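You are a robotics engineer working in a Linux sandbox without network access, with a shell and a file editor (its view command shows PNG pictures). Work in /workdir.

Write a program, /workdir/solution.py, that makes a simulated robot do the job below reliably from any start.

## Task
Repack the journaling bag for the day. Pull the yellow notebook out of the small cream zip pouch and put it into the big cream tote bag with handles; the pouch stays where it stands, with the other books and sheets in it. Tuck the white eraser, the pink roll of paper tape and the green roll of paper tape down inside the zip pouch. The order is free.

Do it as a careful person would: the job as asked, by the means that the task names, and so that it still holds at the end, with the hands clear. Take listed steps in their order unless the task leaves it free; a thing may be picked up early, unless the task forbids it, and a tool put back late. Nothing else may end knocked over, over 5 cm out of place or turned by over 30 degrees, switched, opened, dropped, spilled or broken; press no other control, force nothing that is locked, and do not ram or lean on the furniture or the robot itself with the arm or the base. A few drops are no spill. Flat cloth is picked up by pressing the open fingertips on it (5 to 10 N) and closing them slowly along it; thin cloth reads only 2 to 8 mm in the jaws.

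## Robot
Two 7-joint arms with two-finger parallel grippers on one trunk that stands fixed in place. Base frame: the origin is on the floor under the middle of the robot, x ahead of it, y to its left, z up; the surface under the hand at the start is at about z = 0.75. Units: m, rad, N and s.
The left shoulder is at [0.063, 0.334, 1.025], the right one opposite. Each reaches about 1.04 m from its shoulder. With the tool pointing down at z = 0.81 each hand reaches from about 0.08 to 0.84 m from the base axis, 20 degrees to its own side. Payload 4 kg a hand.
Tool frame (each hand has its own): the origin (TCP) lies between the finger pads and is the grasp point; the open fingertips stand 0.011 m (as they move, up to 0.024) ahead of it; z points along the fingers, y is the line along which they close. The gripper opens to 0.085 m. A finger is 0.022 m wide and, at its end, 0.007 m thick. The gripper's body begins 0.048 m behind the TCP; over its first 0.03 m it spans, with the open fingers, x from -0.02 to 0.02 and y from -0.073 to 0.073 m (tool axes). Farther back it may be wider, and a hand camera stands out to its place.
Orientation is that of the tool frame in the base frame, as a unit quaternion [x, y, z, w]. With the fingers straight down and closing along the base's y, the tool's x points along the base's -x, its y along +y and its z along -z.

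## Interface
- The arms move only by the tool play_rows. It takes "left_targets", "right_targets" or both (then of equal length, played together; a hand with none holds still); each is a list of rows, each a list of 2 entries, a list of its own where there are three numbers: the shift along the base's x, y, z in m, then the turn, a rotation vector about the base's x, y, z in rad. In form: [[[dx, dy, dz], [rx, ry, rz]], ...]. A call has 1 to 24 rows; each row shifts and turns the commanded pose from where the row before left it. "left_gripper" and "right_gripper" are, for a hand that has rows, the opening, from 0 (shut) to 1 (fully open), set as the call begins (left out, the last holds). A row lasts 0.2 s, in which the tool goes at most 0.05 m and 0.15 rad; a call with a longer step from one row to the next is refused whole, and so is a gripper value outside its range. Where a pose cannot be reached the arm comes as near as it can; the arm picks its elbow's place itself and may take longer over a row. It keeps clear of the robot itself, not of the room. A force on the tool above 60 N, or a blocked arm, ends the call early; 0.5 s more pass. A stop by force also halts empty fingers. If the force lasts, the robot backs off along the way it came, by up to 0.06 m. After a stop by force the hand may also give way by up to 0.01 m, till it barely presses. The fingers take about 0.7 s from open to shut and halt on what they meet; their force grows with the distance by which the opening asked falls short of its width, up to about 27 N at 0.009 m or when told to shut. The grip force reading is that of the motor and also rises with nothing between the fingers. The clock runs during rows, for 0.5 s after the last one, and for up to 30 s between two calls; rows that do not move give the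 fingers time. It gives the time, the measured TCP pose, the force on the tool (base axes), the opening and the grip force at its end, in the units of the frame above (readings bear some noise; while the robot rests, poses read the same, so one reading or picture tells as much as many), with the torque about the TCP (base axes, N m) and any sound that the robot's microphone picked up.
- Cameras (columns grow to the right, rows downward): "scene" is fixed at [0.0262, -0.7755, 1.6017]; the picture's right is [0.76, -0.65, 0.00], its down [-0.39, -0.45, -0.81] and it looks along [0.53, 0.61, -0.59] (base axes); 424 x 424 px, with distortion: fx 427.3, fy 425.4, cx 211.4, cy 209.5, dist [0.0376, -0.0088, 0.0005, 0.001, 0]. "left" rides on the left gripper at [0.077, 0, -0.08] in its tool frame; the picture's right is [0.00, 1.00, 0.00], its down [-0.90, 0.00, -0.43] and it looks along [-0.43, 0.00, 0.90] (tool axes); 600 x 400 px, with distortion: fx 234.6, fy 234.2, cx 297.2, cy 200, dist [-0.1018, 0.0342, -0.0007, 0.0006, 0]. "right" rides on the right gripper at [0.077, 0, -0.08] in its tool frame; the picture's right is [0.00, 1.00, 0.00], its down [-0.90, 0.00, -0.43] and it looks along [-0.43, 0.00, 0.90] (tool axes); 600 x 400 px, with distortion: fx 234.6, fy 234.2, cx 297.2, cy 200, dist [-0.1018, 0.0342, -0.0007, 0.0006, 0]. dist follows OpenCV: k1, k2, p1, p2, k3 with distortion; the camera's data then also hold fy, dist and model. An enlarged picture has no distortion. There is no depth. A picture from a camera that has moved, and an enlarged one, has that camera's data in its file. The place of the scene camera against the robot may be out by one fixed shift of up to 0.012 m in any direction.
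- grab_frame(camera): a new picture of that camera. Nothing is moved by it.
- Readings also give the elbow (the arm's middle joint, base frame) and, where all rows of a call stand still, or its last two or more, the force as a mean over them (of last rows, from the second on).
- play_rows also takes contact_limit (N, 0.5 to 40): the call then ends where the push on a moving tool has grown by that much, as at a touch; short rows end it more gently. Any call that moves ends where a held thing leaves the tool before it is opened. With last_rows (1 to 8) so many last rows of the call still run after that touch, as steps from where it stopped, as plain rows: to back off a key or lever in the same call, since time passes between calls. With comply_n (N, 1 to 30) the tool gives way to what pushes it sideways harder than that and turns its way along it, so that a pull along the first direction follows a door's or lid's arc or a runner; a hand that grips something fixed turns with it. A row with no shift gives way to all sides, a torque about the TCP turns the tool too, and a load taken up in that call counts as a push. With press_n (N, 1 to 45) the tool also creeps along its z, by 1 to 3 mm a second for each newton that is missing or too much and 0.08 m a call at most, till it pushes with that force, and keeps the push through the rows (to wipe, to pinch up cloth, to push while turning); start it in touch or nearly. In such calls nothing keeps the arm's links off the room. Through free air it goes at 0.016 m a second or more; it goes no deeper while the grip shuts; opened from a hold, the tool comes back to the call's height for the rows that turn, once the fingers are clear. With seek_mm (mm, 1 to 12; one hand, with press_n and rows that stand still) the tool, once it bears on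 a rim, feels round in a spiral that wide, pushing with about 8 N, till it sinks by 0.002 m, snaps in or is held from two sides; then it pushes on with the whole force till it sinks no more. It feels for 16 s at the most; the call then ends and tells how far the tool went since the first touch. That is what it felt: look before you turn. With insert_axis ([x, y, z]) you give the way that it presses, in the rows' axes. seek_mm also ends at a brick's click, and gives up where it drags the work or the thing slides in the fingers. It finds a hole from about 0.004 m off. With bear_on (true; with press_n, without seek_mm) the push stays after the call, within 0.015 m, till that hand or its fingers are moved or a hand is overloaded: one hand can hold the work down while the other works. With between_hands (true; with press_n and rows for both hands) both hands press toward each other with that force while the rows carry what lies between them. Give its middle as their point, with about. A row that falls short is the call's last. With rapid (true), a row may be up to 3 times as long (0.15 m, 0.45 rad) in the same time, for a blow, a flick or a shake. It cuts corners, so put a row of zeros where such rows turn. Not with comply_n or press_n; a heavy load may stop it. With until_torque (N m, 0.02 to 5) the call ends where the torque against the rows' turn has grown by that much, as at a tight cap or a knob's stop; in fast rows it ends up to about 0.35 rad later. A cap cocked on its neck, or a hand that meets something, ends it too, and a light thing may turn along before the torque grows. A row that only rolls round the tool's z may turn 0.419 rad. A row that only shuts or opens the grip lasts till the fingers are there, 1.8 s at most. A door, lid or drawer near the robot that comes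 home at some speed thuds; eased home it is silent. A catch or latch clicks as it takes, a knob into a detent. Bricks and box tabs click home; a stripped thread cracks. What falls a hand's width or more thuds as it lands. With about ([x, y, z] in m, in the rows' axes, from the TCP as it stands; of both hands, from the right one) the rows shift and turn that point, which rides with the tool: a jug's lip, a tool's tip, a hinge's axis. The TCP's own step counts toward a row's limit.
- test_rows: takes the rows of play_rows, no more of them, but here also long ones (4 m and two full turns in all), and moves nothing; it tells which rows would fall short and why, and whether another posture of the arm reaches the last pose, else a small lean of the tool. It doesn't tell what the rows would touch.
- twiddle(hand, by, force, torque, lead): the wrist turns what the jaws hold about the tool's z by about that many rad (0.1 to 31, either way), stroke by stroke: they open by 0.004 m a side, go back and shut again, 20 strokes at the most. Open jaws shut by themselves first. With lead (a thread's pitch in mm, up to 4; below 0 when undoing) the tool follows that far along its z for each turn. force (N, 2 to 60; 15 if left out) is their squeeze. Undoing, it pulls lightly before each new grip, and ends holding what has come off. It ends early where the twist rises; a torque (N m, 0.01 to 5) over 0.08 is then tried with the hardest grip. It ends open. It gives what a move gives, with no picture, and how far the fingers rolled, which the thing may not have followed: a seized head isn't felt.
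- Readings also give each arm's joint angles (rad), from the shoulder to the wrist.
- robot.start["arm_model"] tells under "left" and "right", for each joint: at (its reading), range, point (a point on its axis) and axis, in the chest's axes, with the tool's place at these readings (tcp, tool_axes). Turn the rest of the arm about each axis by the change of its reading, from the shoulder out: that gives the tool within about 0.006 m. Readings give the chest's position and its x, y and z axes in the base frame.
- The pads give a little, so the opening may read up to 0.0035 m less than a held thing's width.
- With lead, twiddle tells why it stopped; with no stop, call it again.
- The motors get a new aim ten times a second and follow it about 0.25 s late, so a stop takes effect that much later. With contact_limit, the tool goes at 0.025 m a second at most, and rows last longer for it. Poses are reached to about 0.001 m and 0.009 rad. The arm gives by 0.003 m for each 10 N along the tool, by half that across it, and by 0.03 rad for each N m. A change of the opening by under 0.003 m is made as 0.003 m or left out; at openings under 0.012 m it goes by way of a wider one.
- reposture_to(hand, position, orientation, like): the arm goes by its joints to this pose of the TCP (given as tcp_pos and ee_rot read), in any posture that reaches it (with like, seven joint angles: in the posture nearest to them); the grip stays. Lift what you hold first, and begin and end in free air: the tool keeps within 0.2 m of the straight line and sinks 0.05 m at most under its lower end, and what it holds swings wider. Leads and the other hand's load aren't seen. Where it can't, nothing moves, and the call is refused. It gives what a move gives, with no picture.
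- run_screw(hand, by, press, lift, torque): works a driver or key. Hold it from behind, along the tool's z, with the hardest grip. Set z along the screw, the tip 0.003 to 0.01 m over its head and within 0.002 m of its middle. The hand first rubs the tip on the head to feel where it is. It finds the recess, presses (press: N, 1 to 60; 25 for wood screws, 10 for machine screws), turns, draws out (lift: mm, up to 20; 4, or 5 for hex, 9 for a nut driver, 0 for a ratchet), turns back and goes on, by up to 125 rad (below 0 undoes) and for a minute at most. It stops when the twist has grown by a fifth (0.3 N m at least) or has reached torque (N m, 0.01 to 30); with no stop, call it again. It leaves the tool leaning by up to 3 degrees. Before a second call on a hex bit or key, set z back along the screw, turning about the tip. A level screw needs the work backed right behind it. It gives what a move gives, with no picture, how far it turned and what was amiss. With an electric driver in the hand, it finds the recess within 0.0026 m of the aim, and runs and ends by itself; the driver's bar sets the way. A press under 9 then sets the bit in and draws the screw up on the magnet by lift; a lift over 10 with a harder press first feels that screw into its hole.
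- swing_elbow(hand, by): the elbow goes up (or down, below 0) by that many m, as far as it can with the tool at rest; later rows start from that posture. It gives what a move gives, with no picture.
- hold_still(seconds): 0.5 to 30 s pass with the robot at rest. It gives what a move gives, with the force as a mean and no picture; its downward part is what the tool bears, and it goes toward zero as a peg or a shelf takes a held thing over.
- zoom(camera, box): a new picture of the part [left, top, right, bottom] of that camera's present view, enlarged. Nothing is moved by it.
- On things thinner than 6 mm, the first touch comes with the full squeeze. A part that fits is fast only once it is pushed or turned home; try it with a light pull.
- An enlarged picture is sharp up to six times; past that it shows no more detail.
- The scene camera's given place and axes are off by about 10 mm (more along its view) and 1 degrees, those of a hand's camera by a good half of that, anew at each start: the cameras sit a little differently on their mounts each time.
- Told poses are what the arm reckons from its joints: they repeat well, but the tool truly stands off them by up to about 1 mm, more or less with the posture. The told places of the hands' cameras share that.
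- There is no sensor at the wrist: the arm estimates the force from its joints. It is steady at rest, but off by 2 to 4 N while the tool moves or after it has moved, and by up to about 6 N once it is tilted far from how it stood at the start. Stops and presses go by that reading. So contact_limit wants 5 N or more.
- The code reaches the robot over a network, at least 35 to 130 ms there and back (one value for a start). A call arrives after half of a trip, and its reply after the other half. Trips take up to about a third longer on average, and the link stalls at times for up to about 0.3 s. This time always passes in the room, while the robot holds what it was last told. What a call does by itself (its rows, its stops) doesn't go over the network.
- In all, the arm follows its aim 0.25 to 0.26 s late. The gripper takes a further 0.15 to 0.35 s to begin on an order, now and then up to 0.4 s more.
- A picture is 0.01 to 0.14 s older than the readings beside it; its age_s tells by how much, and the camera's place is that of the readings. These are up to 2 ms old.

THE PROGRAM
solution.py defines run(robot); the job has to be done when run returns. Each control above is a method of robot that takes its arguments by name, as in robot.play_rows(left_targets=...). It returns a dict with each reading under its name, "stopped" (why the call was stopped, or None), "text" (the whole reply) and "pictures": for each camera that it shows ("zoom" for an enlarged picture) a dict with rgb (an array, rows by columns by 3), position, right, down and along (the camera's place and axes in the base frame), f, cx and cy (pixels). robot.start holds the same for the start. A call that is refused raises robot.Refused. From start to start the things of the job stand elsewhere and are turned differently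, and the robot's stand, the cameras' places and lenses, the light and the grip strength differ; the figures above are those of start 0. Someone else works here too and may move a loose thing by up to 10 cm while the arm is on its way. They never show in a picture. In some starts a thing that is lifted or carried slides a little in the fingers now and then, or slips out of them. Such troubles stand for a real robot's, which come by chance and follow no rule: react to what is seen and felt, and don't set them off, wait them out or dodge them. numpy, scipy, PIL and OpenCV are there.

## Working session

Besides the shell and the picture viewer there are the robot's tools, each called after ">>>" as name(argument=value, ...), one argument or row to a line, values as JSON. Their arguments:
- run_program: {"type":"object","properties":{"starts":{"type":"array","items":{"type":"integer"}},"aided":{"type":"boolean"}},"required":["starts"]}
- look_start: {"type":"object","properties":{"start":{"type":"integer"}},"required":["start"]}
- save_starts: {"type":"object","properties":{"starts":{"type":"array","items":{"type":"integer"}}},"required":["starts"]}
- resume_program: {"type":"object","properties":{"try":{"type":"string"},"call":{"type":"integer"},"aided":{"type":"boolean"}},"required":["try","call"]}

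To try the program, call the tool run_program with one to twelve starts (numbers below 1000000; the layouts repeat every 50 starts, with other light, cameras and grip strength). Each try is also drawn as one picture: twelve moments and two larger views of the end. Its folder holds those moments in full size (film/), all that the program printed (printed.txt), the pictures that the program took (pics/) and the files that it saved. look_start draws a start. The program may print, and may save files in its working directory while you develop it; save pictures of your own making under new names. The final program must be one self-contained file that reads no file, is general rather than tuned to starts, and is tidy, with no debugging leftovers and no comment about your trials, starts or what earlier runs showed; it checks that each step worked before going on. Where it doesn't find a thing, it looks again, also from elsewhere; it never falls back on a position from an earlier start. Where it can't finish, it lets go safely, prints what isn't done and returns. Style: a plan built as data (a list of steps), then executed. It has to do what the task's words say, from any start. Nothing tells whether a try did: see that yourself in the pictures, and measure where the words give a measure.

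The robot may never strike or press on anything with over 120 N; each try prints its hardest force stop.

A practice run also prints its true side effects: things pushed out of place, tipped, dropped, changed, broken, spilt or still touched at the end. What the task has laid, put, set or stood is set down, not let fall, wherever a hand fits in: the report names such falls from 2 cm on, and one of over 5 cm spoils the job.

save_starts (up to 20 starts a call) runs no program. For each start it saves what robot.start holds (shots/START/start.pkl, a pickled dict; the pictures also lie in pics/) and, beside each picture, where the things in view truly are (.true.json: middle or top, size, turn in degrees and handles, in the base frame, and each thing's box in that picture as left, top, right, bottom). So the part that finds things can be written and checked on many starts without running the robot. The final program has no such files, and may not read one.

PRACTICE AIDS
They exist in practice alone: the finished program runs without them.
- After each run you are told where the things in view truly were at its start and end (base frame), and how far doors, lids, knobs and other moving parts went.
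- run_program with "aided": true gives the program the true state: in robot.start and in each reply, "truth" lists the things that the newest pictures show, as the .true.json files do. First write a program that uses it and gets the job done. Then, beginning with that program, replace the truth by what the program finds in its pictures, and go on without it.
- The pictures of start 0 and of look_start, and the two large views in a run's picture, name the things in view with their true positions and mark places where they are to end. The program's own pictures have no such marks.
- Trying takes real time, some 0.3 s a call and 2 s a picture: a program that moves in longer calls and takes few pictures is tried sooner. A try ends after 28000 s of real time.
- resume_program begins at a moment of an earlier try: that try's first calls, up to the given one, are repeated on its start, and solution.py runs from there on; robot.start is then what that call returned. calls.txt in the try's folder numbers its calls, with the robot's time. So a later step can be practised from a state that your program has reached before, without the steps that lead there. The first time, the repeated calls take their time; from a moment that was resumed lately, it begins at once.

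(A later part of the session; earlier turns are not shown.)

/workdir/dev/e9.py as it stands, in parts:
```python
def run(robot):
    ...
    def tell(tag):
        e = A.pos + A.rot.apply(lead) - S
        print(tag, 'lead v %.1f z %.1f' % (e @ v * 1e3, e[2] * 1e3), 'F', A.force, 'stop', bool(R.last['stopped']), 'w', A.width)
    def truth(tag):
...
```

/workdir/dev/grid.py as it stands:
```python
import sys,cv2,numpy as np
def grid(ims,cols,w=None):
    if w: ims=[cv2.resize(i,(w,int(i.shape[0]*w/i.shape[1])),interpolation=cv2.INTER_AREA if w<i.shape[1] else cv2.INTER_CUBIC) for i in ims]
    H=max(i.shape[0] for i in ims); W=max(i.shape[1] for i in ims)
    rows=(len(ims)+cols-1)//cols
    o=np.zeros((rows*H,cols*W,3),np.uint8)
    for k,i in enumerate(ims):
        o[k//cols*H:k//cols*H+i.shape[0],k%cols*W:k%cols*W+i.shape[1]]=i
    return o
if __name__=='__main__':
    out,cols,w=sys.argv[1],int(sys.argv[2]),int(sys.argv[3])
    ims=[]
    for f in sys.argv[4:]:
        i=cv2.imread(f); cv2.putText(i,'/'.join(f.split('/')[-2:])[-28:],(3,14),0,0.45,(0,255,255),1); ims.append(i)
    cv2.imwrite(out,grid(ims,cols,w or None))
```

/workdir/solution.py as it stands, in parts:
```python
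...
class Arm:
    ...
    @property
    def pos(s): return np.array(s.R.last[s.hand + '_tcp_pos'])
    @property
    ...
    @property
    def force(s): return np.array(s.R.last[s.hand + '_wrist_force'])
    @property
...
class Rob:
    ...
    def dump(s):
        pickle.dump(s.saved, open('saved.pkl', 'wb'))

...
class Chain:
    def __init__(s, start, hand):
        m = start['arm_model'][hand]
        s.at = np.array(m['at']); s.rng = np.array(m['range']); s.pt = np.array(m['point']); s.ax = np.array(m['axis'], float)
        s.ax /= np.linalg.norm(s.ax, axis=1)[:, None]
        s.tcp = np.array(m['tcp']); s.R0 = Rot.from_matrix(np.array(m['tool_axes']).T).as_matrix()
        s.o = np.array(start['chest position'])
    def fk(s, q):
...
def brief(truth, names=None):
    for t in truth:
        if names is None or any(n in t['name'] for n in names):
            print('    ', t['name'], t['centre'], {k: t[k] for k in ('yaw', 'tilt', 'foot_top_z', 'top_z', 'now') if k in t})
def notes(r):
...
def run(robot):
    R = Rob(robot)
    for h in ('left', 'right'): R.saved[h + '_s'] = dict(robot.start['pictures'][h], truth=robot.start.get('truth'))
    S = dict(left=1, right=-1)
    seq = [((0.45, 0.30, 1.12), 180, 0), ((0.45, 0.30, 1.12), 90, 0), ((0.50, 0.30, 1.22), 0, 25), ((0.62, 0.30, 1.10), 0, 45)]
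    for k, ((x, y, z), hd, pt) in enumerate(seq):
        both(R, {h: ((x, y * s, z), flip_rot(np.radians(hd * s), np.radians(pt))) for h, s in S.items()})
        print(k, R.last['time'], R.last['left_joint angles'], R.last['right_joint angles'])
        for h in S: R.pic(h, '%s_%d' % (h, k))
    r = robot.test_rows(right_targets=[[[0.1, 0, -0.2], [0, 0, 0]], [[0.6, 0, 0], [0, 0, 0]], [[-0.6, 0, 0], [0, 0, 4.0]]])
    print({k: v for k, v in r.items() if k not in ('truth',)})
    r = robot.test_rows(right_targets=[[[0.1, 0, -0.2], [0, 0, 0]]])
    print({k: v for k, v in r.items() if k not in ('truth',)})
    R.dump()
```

>>> run_program(
  starts=[0,11,31,35],
  aided=true,
)

```text
start 0: the program ran to its end; ended at 10 s after 14 calls; force stops 0; side effects: none; picture: runs/016_start0/film.png
truly, at the start (base frame, m): yellow notebook middle [0.677, -0.456, 0.808], turned 82.0 degrees; canvas tote bag middle [0.968, -0.276, 0.834]; eraser middle [0.296, -0.218, 0.756], turned -161.0 degrees; canvas zip pouch middle [0.671, -0.455, 0.808]; washi tape roll middle [0.48, -0.378, 0.757], turned 70.0 degrees; washi tape roll middle [0.452, -0.069, 0.757], turned -22.0 degrees
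truly, at the end (base frame, m): yellow notebook middle [0.677, -0.456, 0.808], turned 82.0 degrees; canvas tote bag middle [0.968, -0.276, 0.834]; eraser middle [0.296, -0.218, 0.756], turned -161.0 degrees; canvas zip pouch middle [0.671, -0.455, 0.808]; washi tape roll middle [0.48, -0.378, 0.757], turned 70.0 degrees; washi tape roll middle [0.452, -0.069, 0.757], turned -22.0 degrees; index card middle [0.498, 0.21, 0.75], its own corners [[0.461, 0.263, 0.75], [0.461, 0.158, 0.75], [0.535, 0.157, 0.75], [0.535, 0.263, 0.75]], 100% lying open; sketch pad middle [0.61, 0.24, 0.754], turned -90.0 degrees; white memo book cover middle [0.68, -0.433, 0.804], turned to -0.0 degrees (shut 0.0, open 180.0); white memo book middle [0.679, -0.439, 0.803], turned -89.0 degrees; yellow notebook cover middle [0.678, -0.449, 0.807], turned to 0.0 degrees (shut 0.0, open 180.0); black sticker album middle [0.679, -0.43, 0.799], turned -97.0 degrees; grey notebook cover middle [0.671, -0.462, 0.803], turned to -0.0 degrees (shut 0.0, open 180.0); sticker sheet middle [0.663, -0.479, 0.807], its own corners [[0.605, -0.473, 0.751], [0.72, -0.489, 0.751], [0.72, -0.485, 0.862], [0.606, -0.469, 0.862]], 10% lying open; sticker sheet middle [0.663, -0.478, 0.805], its own corners [[0.602, -0.471, 0.751], [0.723, -0.487, 0.751], [0.724, -0.485, 0.859], [0.603, -0.469, 0.859]], 10% lying open; kraft card middle [0.666, -0.481, 0.807], its own corners [[0.621, -0.477, 0.751], [0.711, -0.489, 0.751], [0.711, -0.485, 0.863], [0.622, -0.473, 0.863]], 11% lying open
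truly, parts that move: white memo book cover turns from 0 (shut) to 180 (open) degrees: -0 at the start, -0 to -0 on the way, -0 at the end; yellow notebook cover turns from 0 (shut) to 180 (open) degrees: 0 at the start, 0 to 0 on the way, 0 at the end; grey notebook cover turns from 0 (shut) to 180 (open) degrees: -0 at the start, -0 to -0 on the way, -0 at the end; zip pull turns from 0 (shut) to 25 (open) degrees: -5.7 at the start, -5.7 to -5.7 on the way, -5.7 at the end
["left joints allow a turn about the tool's z of: [0.0, -6.283]", "right joints allow a turn about the tool's z of: [0.0, -6.283]"]
0 4.0 [0.058, 0.187, -0.021, 1.41, 0.003, 1.545, 3.063] [0.639, 0.206, 0.728, 1.435, -0.138, 1.553, -3.063]
['left hand out of reach, approached as far as the arm can: row 8 (row 8: joint 6, 7 at its end (1 is at the shoulder); short by 0.001 m and 0.052 rad)', "left joints allow a turn about the tool's z of: [0.0, -6.283]", "right joints allow a turn about the tool's z of: [1.047, -5.236]"]
1 7.6 [-0.649, 0.937, -2.047, 1.398, 0.944, 2.049, 3.065] [0.527, 0.194, 0.578, 1.431, -0.105, 1.548, -2.053]
['left hand out of reach, approached as far as the arm can: row 1 (row 1: joint 6, 7 at its end (1 is at the shoulder); short by 0.008 m and 0.122 rad)', "left joints allow a turn about the tool's z of: [0.0, -6.283]", "right joints allow a turn about the tool's z of: [1.222, -5.061]"]
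2 8.6 [-0.649, 0.937, -2.046, 1.401, 0.942, 2.047, 3.061] [0.534, 0.19, 0.553, 1.414, -0.072, 1.55, -1.948]
['left hand out of reach, approached as far as the arm can: row 1 (row 1: joint 6, 7 at its end (1 is at the shoulder); short by 0.011 m and 0.14 rad)', "left joints allow a turn about the tool's z of: [0.0, -6.283]", "right joints allow a turn about the tool's z of: [1.222, -5.061]"]
3 9.5 [-0.649, 0.935, -2.047, 1.41, 0.948, 2.047, 3.067] [0.55, 0.19, 0.532, 1.419, -0.023, 1.51, -1.878]
{'stopped': None, 'text': 'right hand would fall short: row 2, 3 (row 2: joint 4 at its end (1 is at the shoulder); short by 0.382 m and 0.0 rad; another posture of the arm reaches the last pose)', 'right hand would fall short': 'row 2, 3 (row 2: joint 4 at its end (1 is at the shoulder); short by 0.382 m and 0.0 rad; another posture of the arm reaches the last pose)', 'pictures': {}}
{'stopped': None, 'text': 'every row is in reach', 'every row is in reach': '', 'pictures': {}}

start 11: the program ran to its end; ended at 8 s after 14 calls; force stops 0; side effects: none; picture: runs/016_start11/film.png
truly, at the start (base frame, m): yellow notebook middle [0.727, -0.156, 0.808], turned 82.0 degrees; canvas tote bag middle [1.018, 0.024, 0.834]; eraser middle [0.578, -0.08, 0.756], turned 128.0 degrees; canvas zip pouch middle [0.721, -0.155, 0.808]; washi tape roll middle [0.632, 0.154, 0.757], turned -39.0 degrees; washi tape roll middle [0.708, 0.183, 0.757], turned 134.0 degrees
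truly, at the end (base frame, m): yellow notebook middle [0.727, -0.156, 0.808], turned 82.0 degrees; canvas tote bag middle [1.018, 0.024, 0.834]; eraser middle [0.578, -0.08, 0.756], turned 128.0 degrees; canvas zip pouch middle [0.721, -0.155, 0.808]; washi tape roll middle [0.632, 0.154, 0.757], turned -39.0 degrees; washi tape roll middle [0.708, 0.183, 0.757], turned 134.0 degrees; pen middle [0.61, -0.421, 0.76], turned -142.0 degrees; pink sticker book cover middle [0.644, -0.384, 0.755], turned to -0.0 degrees (shut 0.0, open 180.0); mesh pen pouch middle [0.632, -0.435, 0.765]; sticker sheet middle [0.713, -0.179, 0.807], its own corners [[0.655, -0.173, 0.751], [0.77, -0.189, 0.751], [0.77, -0.185, 0.862], [0.656, -0.17, 0.862]], 10% lying open; pink sticker book middle [0.643, -0.383, 0.752], turned -45.0 degrees; kraft card middle [0.716, -0.182, 0.807], its own corners [[0.671, -0.177, 0.751], [0.761, -0.189, 0.751], [0.761, -0.185, 0.863], [0.672, -0.173, 0.863]], 11% lying open; sticker sheet middle [0.713, -0.178, 0.805], its own corners [[0.652, -0.171, 0.751], [0.773, -0.187, 0.751], [0.773, -0.185, 0.859], [0.653, -0.169, 0.859]], 10% lying open; brush pen middle [0.637, -0.427, 0.761], turned 43.0 degrees; grey notebook middle [0.72, -0.17, 0.802], turned 83.0 degrees; highlighter middle [0.659, -0.437, 0.765], turned 43.0 degrees
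truly, parts that move: pink sticker book cover turns from 0 (shut) to 180 (open) degrees: -0 at the start, -0 to -0 on the way, -0 at the end
["left joints allow a turn about the tool's z of: [0.175, -6.109]", "right joints allow a turn about the tool's z of: [0.0, -6.283]"]
0 2.9 [-0.504, 0.264, -0.778, 1.396, 0.185, 1.56, 2.882] [0.66, 0.206, 0.75, 1.435, -0.138, 1.555, -3.06]
['left hand out of reach, approached as far as the arm can: row 8 (row 8: joint 6, 7 at its end (1 is at the shoulder); short by 0.001 m and 0.052 rad)', "left joints allow a turn about the tool's z of: [0.0, -6.283]", "right joints allow a turn about the tool's z of: [1.047, -5.236]"]
1 5.4 [-0.651, 0.941, -2.044, 1.393, 0.942, 2.051, 3.061] [0.534, 0.197, 0.592, 1.429, -0.112, 1.552, -2.039]
['left hand out of reach, approached as far as the arm can: row 1 (row 1: joint 6, 7 at its end (1 is at the shoulder); short by 0.007 m and 0.122 rad)', "left joints allow a turn about the tool's z of: [0.0, -6.283]", "right joints allow a turn about the tool's z of: [1.222, -5.061]"]
2 6.3 [-0.644, 0.934, -2.04, 1.398, 0.944, 2.051, 3.063] [0.543, 0.187, 0.569, 1.421, -0.075, 1.545, -1.946]
['left hand out of reach, approached as far as the arm can: row 1 (row 1: joint 6, 7 at its end (1 is at the shoulder); short by 0.011 m and 0.14 rad)', "left joints allow a turn about the tool's z of: [0.0, -6.283]", "right joints allow a turn about the tool's z of: [1.222, -5.061]"]
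3 7.2 [-0.651, 0.937, -2.047, 1.41, 0.946, 2.044, 3.067] [0.559, 0.194, 0.546, 1.417, -0.028, 1.51, -1.873]
{'stopped': None, 'text': 'right hand would fall short: row 2, 3 (row 2: joint 4 at its end (1 is at the shoulder); short by 0.382 m and 0.0 rad; another posture of the arm reaches the last pose)', 'right hand would fall short': 'row 2, 3 (row 2: joint 4 at its end (1 is at the shoulder); short by 0.382 m and 0.0 rad; another posture of the arm reaches the last pose)', 'pictures': {}}
{'stopped': None, 'text': 'every row is in reach', 'every row is in reach': '', 'pictures': {}}

start 31: the program ran to its end; ended at 8 s after 14 calls; force stops 0; side effects: none; picture: runs/016_start31/film.png
truly, at the start (base frame, m): yellow notebook middle [0.677, 0.244, 0.808], turned 82.0 degrees; canvas tote bag middle [0.968, 0.424, 0.834]; eraser middle [0.286, 0.154, 0.756], turned 149.0 degrees; canvas zip pouch middle [0.671, 0.245, 0.808]; washi tape roll middle [0.324, 0.5, 0.757], turned -98.0 degrees; washi tape roll middle [0.456, 0.315, 0.757], turned 53.0 degrees
truly, at the end (base frame, m): yellow notebook middle [0.677, 0.244, 0.808], turned 82.0 degrees; canvas tote bag middle [0.968, 0.424, 0.834]; eraser middle [0.286, 0.154, 0.756], turned 149.0 degrees; canvas zip pouch middle [0.671, 0.245, 0.808]; washi tape roll middle [0.324, 0.5, 0.757], turned -98.0 degrees; washi tape roll middle [0.456, 0.315, 0.757], turned 53.0 degrees; sticker sheet middle [0.663, 0.221, 0.807], its own corners [[0.605, 0.227, 0.751], [0.72, 0.211, 0.751], [0.72, 0.215, 0.862], [0.606, 0.231, 0.862]], 10% lying open; sticker sheet middle [0.663, 0.222, 0.805], its own corners [[0.602, 0.229, 0.751], [0.723, 0.213, 0.751], [0.724, 0.215, 0.859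], [0.603, 0.231, 0.859]], 10% lying open; kraft card middle [0.666, 0.219, 0.807], its own corners [[0.621, 0.223, 0.751], [0.711, 0.211, 0.751], [0.711, 0.215, 0.863], [0.622, 0.227, 0.863]], 11% lying open; yellow notebook cover middle [0.678, 0.251, 0.807], turned to 0.0 degrees (shut 0.0, open 180.0); white memo book cover middle [0.68, 0.267, 0.804], turned to -0.0 degrees (shut 0.0, open 180.0); white memo book middle [0.679, 0.261, 0.803], turned -89.0 degrees; grey notebook middle [0.67, 0.23, 0.802], turned 83.0 degrees; zip pull middle [0.759, 0.222, 0.877], turned to -5.7 degrees (shut 0.0, open 25.0); pouch zip slider middle [0.763, 0.236, 0.875], turned 169.0 degrees; watercolour pad middle [0.6, -0.4, 0.754], turned -90.0 degrees
truly, parts that move: yellow notebook cover turns from 0 (shut) to 180 (open) degrees: 0 at the start, 0 to 0 on the way, 0 at the end; grey notebook cover turns from 0 (shut) to 180 (open) degrees: -0 at the start, -0 to -0 on the way, -0 at the end; zip pull turns from 0 (shut) to 25 (open) degrees: -5.7 at the start, -5.7 to -5.7 on the way, -5.7 at the end; lobster clasp turns from 0 (shut) to 110 (open) degrees: -1.8 at the start, -1.8 to -1.8 on the way, -1.8 at the end; white memo book cover turns from 0 (shut) to 180 (open) degrees: -0 at the start, -0 to -0 on the way, -0 at the end; key ring turns from 0 (shut) to 120 (open) degrees: -2.6 at the start, -2.6 to -2.6 on the way, -2.6 at the end
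["left joints allow a turn about the tool's z of: [6.283, 0.0]", "right joints allow a turn about the tool's z of: [6.283, 0.0]"]
0 2.8 [0.635, 0.204, 0.721, 1.431, -0.133, 1.557, -3.065] [0.031, 0.183, -0.049, 1.415, 0.005, 1.541, 3.065]
['right hand out of reach, approached as far as the arm can: row 8 (row 8: joint 6, 7 at its end (1 is at the shoulder); short by 0.001 m and 0.052 rad)', "left joints allow a turn about the tool's z of: [5.236, -1.047]", "right joints allow a turn about the tool's z of: [6.283, 0.0]"]
1 6.0 [0.52, 0.195, 0.571, 1.428, -0.106, 1.553, -2.051] [-0.649, 0.934, -2.046, 1.403, 0.948, 2.047, 3.06]
['right hand out of reach, approached as far as the arm can: row 1 (row 1: joint 6, 7 at its end (1 is at the shoulder); short by 0.008 m and 0.122 rad)', "left joints allow a turn about the tool's z of: [5.061, -1.222]", "right joints allow a turn about the tool's z of: [6.283, 0.0]"]
2 7.0 [0.527, 0.187, 0.548, 1.415, -0.07, 1.55, -1.951] [-0.649, 0.934, -2.044, 1.403, 0.944, 2.046, 3.058]
['right hand out of reach, approached as far as the arm can: row 1 (row 1: joint 6, 7 at its end (1 is at the shoulder); short by 0.011 m and 0.14 rad)', "left joints allow a turn about the tool's z of: [5.061, -1.222]", "right joints allow a turn about the tool's z of: [6.283, 0.0]"]
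3 8.1 [0.543, 0.19, 0.525, 1.419, -0.023, 1.508, -1.873] [-0.648, 0.935, -2.046, 1.408, 0.946, 2.046, 3.065]
{'stopped': None, 'text': 'right hand would fall short: row 2, 3 (row 2: joint 6, 7 at its end (1 is at the shoulder); short by 0.595 m and 0.0 rad; another posture of the arm reaches the last pose)', 'right hand would fall short': 'row 2, 3 (row 2: joint 6, 7 at its end (1 is at the shoulder); short by 0.595 m and 0.0 rad; another posture of the arm reaches the last pose)', 'pictures': {}}
{'stopped': None, 'text': 'every row is in reach', 'every row is in reach': '', 'pictures': {}}

start 35: the program ran to its end; ended at 7 s after 14 calls; force stops 0; side effects: none; picture: runs/016_start35/film.png
truly, at the start (base frame, m): yellow notebook middle [0.677, -0.156, 0.808], turned 82.0 degrees; canvas tote bag middle [0.968, 0.024, 0.834]; eraser middle [0.54, 0.164, 0.756], turned 32.0 degrees; canvas zip pouch middle [0.671, -0.155, 0.808]; washi tape roll middle [0.619, 0.155, 0.757], turned -144.0 degrees; washi tape roll middle [0.833, 0.238, 0.757], turned -146.0 degrees
truly, at the end (base frame, m): yellow notebook middle [0.677, -0.156, 0.808], turned 82.0 degrees; canvas tote bag middle [0.968, 0.024, 0.834]; eraser middle [0.54, 0.164, 0.756], turned 32.0 degrees; canvas zip pouch middle [0.671, -0.155, 0.808]; washi tape roll middle [0.619, 0.155, 0.757], turned -144.0 degrees; washi tape roll middle [0.833, 0.238, 0.757], turned -146.0 degrees; pen middle [0.56, -0.421, 0.76], turned -142.0 degrees; sticker sheet middle [0.663, -0.179, 0.807], its own corners [[0.605, -0.173, 0.751], [0.72, -0.189, 0.751], [0.72, -0.185, 0.862], [0.606, -0.17, 0.862]], 10% lying open; sticker sheet middle [0.663, -0.178, 0.805], its own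 corners [[0.602, -0.171, 0.751], [0.723, -0.187, 0.751], [0.723, -0.185, 0.859], [0.603, -0.169, 0.859]], 10% lying open; pink sticker book cover middle [0.594, -0.384, 0.755], turned to -0.0 degrees (shut 0.0, open 180.0); pink sticker book middle [0.593, -0.383, 0.752], turned -45.0 degrees; mesh pen pouch middle [0.582, -0.435, 0.765]; brush pen middle [0.587, -0.427, 0.761], turned 43.0 degrees; grey notebook middle [0.67, -0.17, 0.802], turned 83.0 degrees; grey notebook cover middle [0.671, -0.162, 0.803], turned to -0.0 degrees (shut 0.0, open 180.0); zip pull middle [0.759, -0.178, 0.877], turned to -5.7 degrees (shut 0.0, open 25.0)
truly, parts that move: pink sticker book cover turns from 0 (shut) to 180 (open) degrees: -0 at the start, -0 to -0 on the way, -0 at the end; grey notebook cover turns from 0 (shut) to 180 (open) degrees: -0 at the start, -0 to -0 on the way, -0 at the end; zip pull turns from 0 (shut) to 25 (open) degrees: -5.7 at the start, -5.7 to -5.7 on the way, -5.7 at the end
["left joints allow a turn about the tool's z of: [0.175, -6.109]", "right joints allow a turn about the tool's z of: [6.283, 0.0]"]
0 1.9 [-0.34, 0.223, -0.538, 1.401, 0.112, 1.548, 2.951] [0.028, 0.187, -0.058, 1.412, 0.009, 1.543, 3.058]
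['left hand out of reach, approached as far as the arm can: row 8 (row 8: joint 6, 7 at its end (1 is at the shoulder); short by 0.001 m and 0.052 rad)', 'right hand out of reach, approached as far as the arm can: row 8 (row 8: joint 6, 7 at its end (1 is at the shoulder); short by 0.001 m and 0.052 rad)', "left joints allow a turn about the tool's z of: [0.0, -6.283]", "right joints allow a turn about the tool's z of: [6.283, 0.0]"]
1 4.9 [-0.649, 0.939, -2.046, 1.401, 0.946, 2.049, 3.063] [-0.646, 0.939, -2.044, 1.401, 0.948, 2.047, 3.058]
['left hand out of reach, approached as far as the arm can: row 1 (row 1: joint 6, 7 at its end (1 is at the shoulder); short by 0.008 m and 0.122 rad)', 'right hand out of reach, approached as far as the arm can: row 1 (row 1: joint 6, 7 at its end (1 is at the shoulder); short by 0.007 m and 0.122 rad)', "left joints allow a turn about the tool's z of: [0.0, -6.283]", "right joints allow a turn about the tool's z of: [6.283, 0.0]"]
2 5.9 [-0.646, 0.935, -2.042, 1.398, 0.942, 2.049, 3.063] [-0.646, 0.935, -2.044, 1.403, 0.944, 2.049, 3.061]
['left hand out of reach, approached as far as the arm can: row 1 (row 1: joint 6, 7 at its end (1 is at the shoulder); short by 0.011 m and 0.14 rad)', 'right hand out of reach, approached as far as the arm can: row 1 (row 1: joint 6, 7 at its end (1 is at the shoulder); short by 0.011 m and 0.14 rad)', "left joints allow a turn about the tool's z of: [0.0, -6.283]", "right joints allow a turn about the tool's z of: [6.283, 0.0]"]
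3 6.9 [-0.648, 0.934, -2.046, 1.412, 0.949, 2.044, 3.065] [-0.646, 0.937, -2.047, 1.412, 0.951, 2.044, 3.065]
{'stopped': None, 'text': 'right hand would fall short: row 2, 3 (row 2: joint 6, 7 at its end (1 is at the shoulder); short by 0.596 m and 0.0 rad; another posture of the arm reaches the last pose)', 'right hand would fall short': 'row 2, 3 (row 2: joint 6, 7 at its end (1 is at the shoulder); short by 0.596 m and 0.0 rad; another posture of the arm reaches the last pose)', 'pictures': {}}
{'stopped': None, 'text': 'every row is in reach', 'every row is in reach': '', 'pictures': {}}
```

```bash
cd /workdir; R=runs/016_start31; python3 dev/grid.py v/a.png 2 600 $R/my_right_0.png $R/my_right_1.png $R/my_left_0.png runs/016_start0/my_left_0.png shots/31/pics/000_scene.png shots/43/pics/000_scene.png
```

```text
(no output)
```

View /workdir/v/a.png

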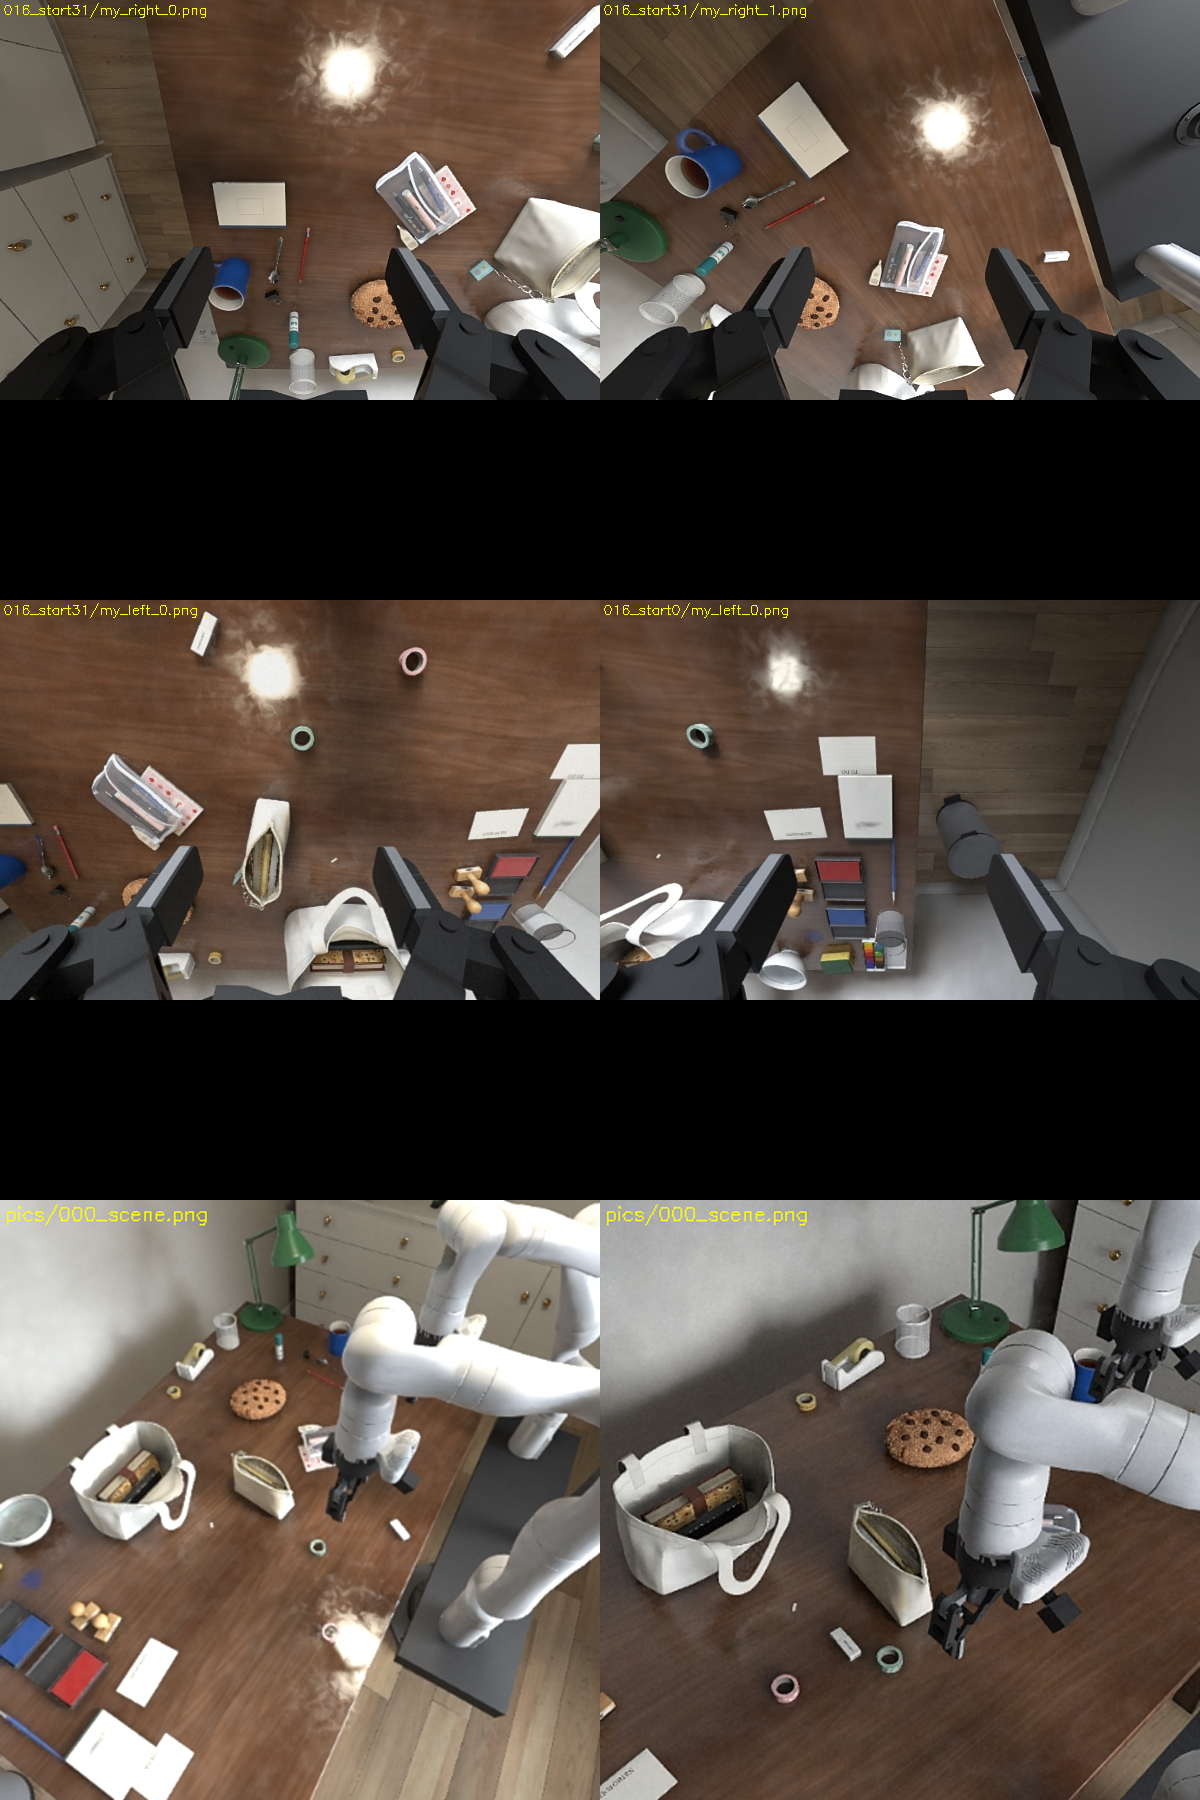

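```bash
cd /workdir; cat > dev/head.py <<'EOF'
"""Repack the journaling bag: yellow notebook into the tote, eraser and tape rolls into the zip pouch."""
from dataclasses import dataclass, replace

import cv2
import numpy as np
from scipy import ndimage
from scipy.optimize import least_squares
from scipy.spatial.transform import Rotation

rad = np.radians
UP = np.array([0.0, 0.0, 1.0])
DESK = 0.75
FINGERS_DOWN = Rotation.from_quat([1, 0, 0, 0])
CAMERA_ON_TOOL = np.array([0.077, 0.0, -0.08])
CAMERA_TILT = rad(25.5)
FULL_OPENING = 0.085
TIP_AHEAD = 0.024
WRIST_BEHIND = 0.309
WRIST_REACH = 0.725

NOTEBOOK = np.array([0.156, 0.0132, 0.114])
ROLL = np.array([0.042, 0.042, 0.015])
ERASER = np.array([0.062, 0.022, 0.012])
POUCH = np.array([0.19, 0.07, 0.125])
BOOK_HEIGHT = 0.105
PICK_PITCH = rad(50)


class Trouble(Exception):
    """A step did not work out."""


def wrap(angle, period=2 * np.pi):
    return (angle + period / 2) % period - period / 2


def toward(angle):
    return np.array([np.cos(angle), np.sin(angle), 0.0])


def bearing(vector):
    return np.arctan2(vector[1], vector[0])


@dataclass(eq=False)
class Pose:
    """A tool pose. The camera is on the side of the heading, and a positive pitch leans the fingers that way."""
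    pos: np.ndarray
    heading: float = 0.0
    pitch: float = 0.0
    roll: float = 0.0

    @classmethod
    def of(cls, pos, rot):
        heading, nod, roll = (rot * FINGERS_DOWN.inv()).as_euler('ZYX')
        return cls(np.array(pos, float), heading, -nod, roll)

    @classmethod
    def putting(cls, tool_point, place, *angles):
        """The pose with these angles that brings a point of the tool frame to a place."""
        return cls(place - cls(np.zeros(3), *angles).point(tool_point), *angles)

    @property
    def rot(self):
        return Rotation.from_euler('ZYX', [self.heading, -self.pitch, self.roll]) * FINGERS_DOWN

    def point(self, tool_point):
        return self.pos + self.rot.apply(tool_point)

    def local(self, place):
        return self.rot.inv().apply(place - self.pos)

    def moved(self, shift):
        return replace(self, pos=self.pos + shift)

    def at_height(self, z):
        return self.moved(UP * (z - self.pos[2]))


@dataclass(eq=False)
class Thing:
    """An upright box: the middle of its top, the direction of its length, and its size."""
    top: np.ndarray
    yaw: float
    size: np.ndarray

    @property
    def along(self):
        return toward(self.yaw)

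    @property
    def across(self):
        return toward(self.yaw + np.pi / 2)

    def distance(self, points):
        d = points - self.top
        outside = np.stack([abs(d @ self.along) - self.size[0] / 2, abs(d @ self.across) - self.size[1] / 2, d[..., 2]])
        return np.linalg.norm(np.maximum(outside, 0), axis=0)

EOF
cat > dev/arm.py <<'EOF'

class Arm:
    """One arm: its readings, and moves along lists of poses."""

    def __init__(self, robot, hand, readings):
        self.robot, self.hand, self.readings = robot, hand, readings
        self.side = 1 if hand == 'left' else -1
        self.shoulder = np.add(robot.start['chest position'], [0.06, 0.333 * self.side, 0.0])

    def call(self, control, **arguments):
        reply = getattr(self.robot, control)(**arguments)
        self.readings.update(reply)
        return reply

    def read(self, name):
        return self.readings[f'{self.hand}_{name}']

    @property
    def pose(self):
        return Pose.of(self.read('tcp_pos'), Rotation.from_quat(self.read('ee_rot')))

    @property
    def opening(self):
        return self.read('grip_width')

    def stretch(self, pose):
        return np.linalg.norm(pose.point([0, 0, -WRIST_BEHIND]) - self.shoulder)

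    def twist(self, pose):
        """The heading against the arm's own direction; the wrist cannot turn through half a circle from it."""
        return wrap(pose.heading - bearing(pose.pos - self.shoulder))

    def between(self, poses, step, turn):
        """Poses at most a step and a turn apart that lead from the first pose through the others."""
        out = [poses[0]]
        for a, b in zip(poses, poses[1:]):
            swing = wrap(bearing(b.pos - self.shoulder) - bearing(a.pos - self.shoulder))
            turns = np.array([self.twist(b) - self.twist(a) + swing, b.pitch - a.pitch, b.roll - a.roll])
            if abs(wrap(turns[0])) < 0.3:
                turns[0] = wrap(turns[0])
            angle = np.hypot(abs(turns[0]) + abs(turns[2]), turns[1])
            count = int(max(np.linalg.norm(b.pos - a.pos) / step, angle / turn)) + 1
            for share in np.arange(1, count + 1) / count:
                out.append(Pose(a.pos + share * (b.pos - a.pos), *([a.heading, a.pitch, a.roll] + share * turns)))
        return out

    def rows(self, poses, step, turn):
        path = self.between([self.pose, *poses], step, turn)
        return [[(b.pos - a.pos).tolist(), (b.rot * a.rot.inv()).as_rotvec().tolist()] for a, b in zip(path, path[1:])]

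    def can_follow(self, poses):
        try:
            reply = self.robot.test_rows(**{f'{self.hand}_targets': self.rows(poses, 0.5, 0.7)})
        except self.robot.Refused:
            return False
        return 'fall short' not in reply['text']

    def follow(self, poses, step=0.04, turn=0.13, opening=None, **options):
        """Goes through the poses. Returns why the move was stopped, or None."""
        rows = self.rows(poses, step, turn)
        if opening is not None:
            options[f'{self.hand}_gripper'] = opening / FULL_OPENING
        for first in range(0, len(rows), 24):
            reply = self.call('play_rows', **{f'{self.hand}_targets': rows[first:first + 24]}, **options)
            if reply['stopped'] or 'out of reach' in reply['text']:
                return reply['stopped']
        return None

    def go(self, poses, **options):
        """Goes through the poses in free air and makes sure that it got to the last."""
        stopped = self.follow(poses, **options)
        if stopped:
            raise Trouble(f'the {self.hand} arm was stopped: {stopped}')
        if not self.is_at(poses[-1]):
            raise Trouble(f'the {self.hand} arm fell short')

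    def is_at(self, goal, shift=0.006, turn=0.04):
        now = self.pose
        return np.linalg.norm(now.pos - goal.pos) < shift and (now.rot * goal.rot.inv()).magnitude() < turn

    def settle(self, goal):
        for _ in range(2):
            if not self.is_at(goal, 0.0006, 0.006):
                self.go([goal])

    def grip(self, opening, rows=4):
        still = [[[0, 0, 0], [0, 0, 0]]] * rows
        self.call('play_rows', **{f'{self.hand}_targets': still, f'{self.hand}_gripper': opening / FULL_OPENING})

    def picture(self, box=None):
        reply = self.call('grab_frame', camera=self.hand) if box is None else self.call('zoom', camera=self.hand, box=box)
        return reply['pictures'][self.hand if box is None else 'zoom']

EOF
cat > dev/aid1.py <<'EOF'
import pickle
# spheres that cover the hand: x, y, z in the tool frame, and radius
HAND = np.array([[0, 0.035, 0.005, 0.018], [0, -0.035, 0.005, 0.018], [0, 0.048, -0.05, 0.025], [0, -0.048, -0.05, 0.025],
                 [0, 0, -0.1, 0.045], [0, 0, -0.16, 0.045], [0, 0, -0.23, 0.05], [0, 0, -0.31, 0.06],
                 [0.077, 0, -0.085, 0.03], [0.06, 0, -0.17, 0.045]])

class Job:
    def __init__(self, robot):
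        self.robot = robot
        self.readings = dict(robot.start)
        self.arms = [Arm(robot, h, self.readings) for h in ('left', 'right')]
        self.T = {}; self.saved = []
        self.note(robot.start['truth'])
        for h in ('left', 'right'): self.saved.append(dict(robot.start['pictures'][h], tag='start', hand=h, truth=robot.start['truth'], pos=robot.start[h + '_tcp_pos'], quat=robot.start[h + '_ee_rot']))
    def note(self, truth):
        self.seen = truth
        for t in truth:
            if 'washi' not in t['name']: self.T[t['name']] = t
    def snap(self, arm, tag, at=None, half=None):
        p = arm.picture()
        if at is not None:
            d = at - p['position']; z = d @ p['along']
            u, v = p['cx'] + p['f'] * (d @ p['right']) / z, p['cy'] + p['f'] * (d @ p['down']) / z
            h = half * p['f'] / z
            self.keep(arm, p, tag + '_full')
            p = arm.picture([int(max(0, u - 1.5 * h)), int(max(0, v - h)), int(min(600, u + 1.5 * h)), int(min(400, v + h))])
        self.keep(arm, p, tag)
    def keep(self, arm, p, tag):
        self.note(self.readings['truth'])
        self.saved.append(dict(p, tag=tag, hand=arm.hand, truth=self.seen, pos=arm.read('tcp_pos'), quat=arm.read('ee_rot'), opening=arm.opening))
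    def log(self, arm, tag):
        print('%6.1f %-10s %s q %s elb %.2f w %.4f F %s' % (self.readings['time'], tag, np.round(arm.pose.pos, 3), np.round(arm.read('joint angles'), 1), arm.read('elbow')[2], arm.opening, arm.read('wrist_force')))
    def nearest(self, name, p):
        c = [t for t in self.seen if t['name'] == name]
        return min(c, key=lambda t: np.linalg.norm(np.subtract(t['centre'], p))) if c else None

    def clearance(self, pose, things=None):
        centres = pose.point(HAND[:, :3])
        return min((t.distance(centres) - HAND[:, 3]).min() for t in things or [self.pouch, self.tote])

    def route(self, arm, start, goal):
        for height in (0.93, 0.97, 1.01, 1.05, 1.1):
            way = [start.at_height(max(height, start.pos[2])), goal.at_height(max(height, goal.pos[2]))]
            if min(self.clearance(p) for p in arm.between(way, 0.04, 0.2)) > 0.035:
                break
        return way + [goal]

    def travel(self, arm, goal, **options):
        arm.go(self.route(arm, arm.pose, goal), **options)

    def view(self, arm, place, rise):
        heading = bearing(place - arm.shoulder)
        for pitch in rad([25.5, 35, 45, 55, 65]):
            for back in (0, 0.03, 0.06, 0.09):
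                pose = Pose.putting(CAMERA_ON_TOOL, place + UP * rise - toward(heading) * back * (pitch > 1), heading, pitch)
                if arm.stretch(pose) < WRIST_REACH - 0.02: return pose
        return pose

    def survey(self):
        tote = self.T.get('canvas tote bag')
        for arm in self.arms:
            side = np.sign(arm.read('joint angles')[6])
            y = 0.32 * arm.side
            arm.go([Pose(np.array([0.45, y, 1.12]), side * np.pi / 2)]); self.snap(arm, 'cal1')
            arm.go([Pose(np.array([0.50, y, 1.2]), 0, rad(28))]); self.snap(arm, 'cal2')
            self.log(arm, 'survey')
            for t in self.seen:
                if 'washi' in t['name'] and t['centre'][0] < 1.0 and all(np.linalg.norm(np.subtract(t['centre'], r)) > 0.02 for r in self.rolls): self.rolls.append(np.array(t['centre']))
        p = np.array(self.T['canvas zip pouch']['centre']); t = np.array(self.T['canvas tote bag']['centre'])
        self.pouch = Thing(np.array([p[0], p[1], 0.88]), rad(-7.6), POUCH)
        self.tote = Thing(np.array([t[0] - 0.04, t[1], 0.96]), np.pi / 2, np.array([0.28, 0.27, 0.2]))
        self.arm = min(self.arms, key=lambda a: np.linalg.norm(a.shoulder - t))
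        arm = self.arm
        other = [a for a in self.arms if a is not arm][0]
        other.go([Pose(np.array([0.3, 0.5 * other.side, 1.2]), other.side * 0.5)])
        arm.go([Pose(np.array([0.52, 0.32 * arm.side, 1.08]), -arm.side * np.pi / 2, rad(15))]); self.snap(arm, 'cal3')

    def books(self):
        print('      ', [(n[:5], self.T[n]['centre'], self.T[n].get('yaw'), self.T[n].get('tilt')) for n in ('white memo book', 'grey notebook', 'canvas zip pouch') if n in self.T])

    def notebook(self):
        arm = self.arm
        t = np.array(self.T['canvas tote bag']['centre'])
        look = np.array([t[0] - 0.04, t[1], 0.88])
        self.travel(arm, self.view(arm, look, 0.3)); self.log(arm, 'tote look'); self.snap(arm, 'tote', look + [0.02, 0, 0], 0.16)
        self.travel(arm, self.view(arm, self.pouch.top, 0.21)); self.log(arm, 'pouch look'); self.snap(arm, 'pouch', self.pouch.top, 0.11)
        self.books()
        n = self.T['yellow notebook']
        book = Thing(np.array([n['centre'][0], n['centre'][1] + 0.0013, 0.865]), rad(-7.6), NOTEBOOK)
        self.slot = Thing(np.array([book.top[0], book.top[1] + 0.001, 0.855]), book.yaw, NOTEBOOK)
        grasp = Pose(book.top + UP * 0.011, book.yaw)
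        arm.go([grasp.moved(UP * 0.06), grasp.moved(UP * 0.02)], opening=0.024); arm.settle(grasp.moved(UP * 0.02))
        self.snap(arm, 'book hover')
        arm.follow([grasp.moved(-UP * 0.003)], step=0.003, contact_limit=5); self.log(arm, 'down')
        arm.go([arm.pose.moved(UP * 0.0015)])
        arm.grip(0); self.log(arm, 'shut')
        self.snap(arm, 'book held')
        held = arm.pose
        edge = held.local(np.array([*held.pos[:2], DESK + 0.001]))
        base = held.moved(-book.along * 0.007 + UP * 0.005)
        arm.go([base], step=0.004)
        if WIGGLE: arm.go([base.moved(book.across * WIGGLE), base.moved(book.across * WIGGLE), base.moved(-book.across * WIGGLE), base.moved(-book.across * WIGGLE), base], step=0.002)
        arm.go([base.moved(UP * 0.04)], step=0.01)
        arm.go([base.moved(UP * 0.16)], step=0.025); self.log(arm, 'lifted'); self.snap(arm, 'book lifted'); self.books()
        print('      edge', edge, 'now', arm.pose.local(np.array(self.T['yellow notebook']['centre'])).round(4))
        def at(x, z, lean):
            heading = -arm.side * np.pi / 2
            for more in np.arange(0, 25):
                pose = Pose.putting(edge, np.array([t[0] + x, t[1] + 0.011 * 0 + 0.015 * arm.side, z]), heading, 0, -arm.side * rad(lean + more))
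                if arm.stretch(pose) < WRIST_REACH: return pose
        way = [at(-0.058, 0.97, 28), at(-0.056, 0.87, 25), at(-0.052, 0.84, 23), at(-0.048, 0.78, 20), at(-0.049, 0.765, 20)]
        print('      lean', [round(np.degrees(p.roll)) for p in way], arm.can_follow(way))
        arm.go([arm.pose.at_height(1.08), way[0]], step=0.025, turn=0.1); self.log(arm, 'over tote'); self.snap(arm, 'book over')
        print('      now', arm.pose.local(np.array(self.T['yellow notebook']['centre'])).round(4))
        arm.go(way[1:2], step=0.015)
        print(arm.follow(way[2:], step=0.005, contact_limit=12)); self.log(arm, 'in tote'); self.snap(arm, 'book in')
        print('      now', arm.pose.local(np.array(self.T['yellow notebook']['centre'])).round(4))
        arm.grip(0.026)
        back = arm.pose.moved(-arm.pose.rot.apply([0, 0, 0.03]))
        arm.follow([back], step=0.008)
        arm.go([replace(back, pos=back.pos + [-0.06, 0, 0.15])], step=0.025, opening=FULL_OPENING)
        self.travel(arm, self.view(arm, look, 0.3)); self.snap(arm, 'tote after', look + [0.02, 0, 0], 0.16)
        print('      ', {k: self.T['yellow notebook'].get(k) for k in ('centre', 'tilt', 'foot_top_z')}, self.T['canvas tote bag']['centre'])

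    def grasps(self, item, eraser):
        if eraser:
            ways = [(item.yaw + k * np.pi / 2, *((ERASER[0], ERASER[1]) if k % 2 == 0 else (ERASER[1], ERASER[0])), 0.25 * (k % 2)) for k in range(4)]
        else:
            ways = [(h, ROLL[0], ROLL[0], 0) for h in rad(np.arange(0, 360, 15))]
        for heading, length, width, cost in ways:
            inset = 0.0 if not eraser else length / 2 - (0.016 if length > 0.03 else 0.005)
            pos = item.top - toward(heading) * (0.0126 + inset); pos[2] = DESK + 0.024
            lead = item.top + toward(heading) * length / 2 - UP * item.size[2]
            yield Pose(pos, heading, PICK_PITCH), lead, width, cost

    def tuck(self, item, name, shift):
        eraser = name == 'eraser'
        arm = self.arm
        self.travel(arm, self.view(arm, self.pouch.top, 0.21), opening=FULL_OPENING); self.snap(arm, 'slot', self.pouch.top, 0.11); self.books()
        m, g = self.T.get('white memo book'), self.T.get('grey notebook')
        slot = replace(self.slot, top=self.slot.top + self.slot.along * shift)
        for attempt in range(3):
            options = []
            for grasp, lead, width, cost in self.grasps(item, eraser):
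                for side in (1, -1):
                    place = Pose.putting(grasp.local(lead), slot.top, slot.yaw + side * np.pi / 2, PICK_PITCH - np.pi / 2)
                    tilted = replace(place, pitch=place.pitch + rad(25)).moved(UP * 0.02)
                    s = max(arm.stretch(grasp.at_height(0.93)), arm.stretch(place), arm.stretch(tilted))
                    clear = self.clearance(grasp, [self.pouch, self.tote])
                    if s > WRIST_REACH or arm.stretch(grasp) < 0.28 or clear < 0.012 or abs(arm.twist(grasp)) > 2.7: continue
                    c = cost + 0.2 * abs(arm.twist(grasp) - arm.twist(place)) + 10 * max(0, 0.05 - clear) + 5 * max(0, s - 0.68) + 5 * max(0, 0.4 - arm.stretch(grasp)) + 0.3 * max(0, abs(arm.twist(grasp)) - 1.6)
                    options.append((c, grasp, lead, width, side, place))
            options.sort(key=lambda o: o[0])
            for k, (c, grasp, lead, width, side, place) in enumerate(options[:15]):
                if arm.can_follow(self.route(arm, arm.pose, grasp) + self.route(arm, grasp, place)): break
            else:
                raise Trouble('no grasp of %d' % len(options))
            print('      ', name, 'option', k, 'of', len(options), 'twist', round(np.degrees(arm.twist(grasp))), round(np.degrees(arm.twist(place))), 'width', width)
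            hover = grasp.moved(UP * 0.06)
            self.travel(arm, hover, opening=min(width + 0.022, 0.085)); self.log(arm, 'hover'); self.snap(arm, 'hover ' + name, item.top, 0.06)
            now = self.nearest('eraser' if eraser else 'washi tape roll', item.top)
            if np.linalg.norm(np.subtract(now['centre'], item.top)[:2]) < 0.003: break
            print('MOVED', now['centre'], item.top)
            item = Thing(np.array([*now['centre'][:2], item.top[2]]), rad(now['yaw']), item.size)
        arm.go([grasp.moved(UP * 0.015)], step=0.02)
        arm.follow([grasp], step=0.005, contact_limit=8)
        arm.grip(width - 0.012); self.log(arm, 'grip'); self.snap(arm, 'held ' + name, item.top, 0.045)
        lead = arm.pose.local(lead)
        mid = arm.pose.local(item.top - UP * item.size[2] / 2)
        def inhand():
            t = self.nearest('eraser' if eraser else 'washi tape roll', arm.pose.point(mid))
            print('       in hand shift', ((arm.pose.local(np.array(t['centre'])) - mid) * 1e3).round(1), 'tilt', t.get('tilt'), t['centre'])
        inhand()
        thick = item.size[2]
        v = toward(slot.yaw + side * np.pi / 2)
        def at(lv, lz, ga):
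            return Pose.putting(lead, slot.top + v * lv + UP * lz, slot.yaw + side * np.pi / 2, PICK_PITCH - np.pi / 2 + rad(ga))
        first = at(-0.002, 0.035, 25)
        self.travel(arm, first, step=0.03, turn=0.12); self.log(arm, 'over slot'); self.snap(arm, 'over ' + name, arm.pose.point(mid), 0.045); inhand()
        arm.go([at(-0.002, 0.005, 25)], step=0.01); arm.settle(at(-0.002, 0.005, 25))
        e = -thick / 2
        stop = arm.follow([at(-0.002, -0.004, 25), at(e - 0.002, -0.004, 25), at(e - 0.002, -0.007, 8), at(e, -0.009, 0), at(e, -0.05, 0)], step=0.003, turn=0.06, contact_limit=5)
        d = arm.pose.point(lead) - slot.top
        self.log(arm, 'inserted'); print('       lead v %.1f z %.1f' % (d @ v * 1e3, d[2] * 1e3), 'pitch', round(np.degrees(arm.pose.pitch))); self.snap(arm, 'in ' + name); inhand()
        arm.grip(width + 0.01)
        arm.go([arm.pose.moved(UP * 0.07)], step=0.015)

WIGGLE = 0.003
def run(robot):
    J = Job(robot); J.rolls = []
    try:
        J.survey(); J.notebook()
        for c, shift in zip(J.rolls, (-0.032, 0.018)):
            J.tuck(Thing(np.array([c[0], c[1], DESK + ROLL[2]]), 0, ROLL), 'roll', shift)
        e = J.T['eraser']
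        J.tuck(Thing(np.array([*e['centre'][:2], DESK + ERASER[2]]), rad(e['yaw']), ERASER), 'eraser', -0.007)
        arm = J.arm
        J.travel(arm, J.view(arm, J.pouch.top, 0.21), opening=FULL_OPENING); J.snap(arm, 'slot', J.pouch.top, 0.11); J.books()
    except Trouble as t:
        print('TROUBLE', t, [l for l in J.readings['text'].split('\n') if 'reach' in l]); J.log(J.arm, 'trouble')
    finally:
        pickle.dump(J.saved, open('saved.pkl', 'wb'))
EOF
cat dev/head.py dev/arm.py dev/aid1.py > solution.py; python3 -c "
import solution as s, numpy as np
p=s.Pose(np.zeros(3),np.pi/2,0,np.radians(30)); print(p.rot.apply([0,0,1]))
p=s.Pose(np.zeros(3),0,.5,0); print(p.rot.apply([0,0,1]), p.rot.apply([1,0,0]))"
```

```text
[-5.00000000e-01  1.11022302e-16 -8.66025404e-01]
[ 0.47942554  0.         -0.87758256] [0.87758256 0.         0.47942554]
```

```bash
cd /workdir; sed -i 's/heading, 0, -arm.side \* rad(lean + more))/heading, 0, arm.side * rad(lean + more))/' dev/aid1.py; cat dev/head.py dev/arm.py dev/aid1.py > solution.py
```

```text
(no output)
```

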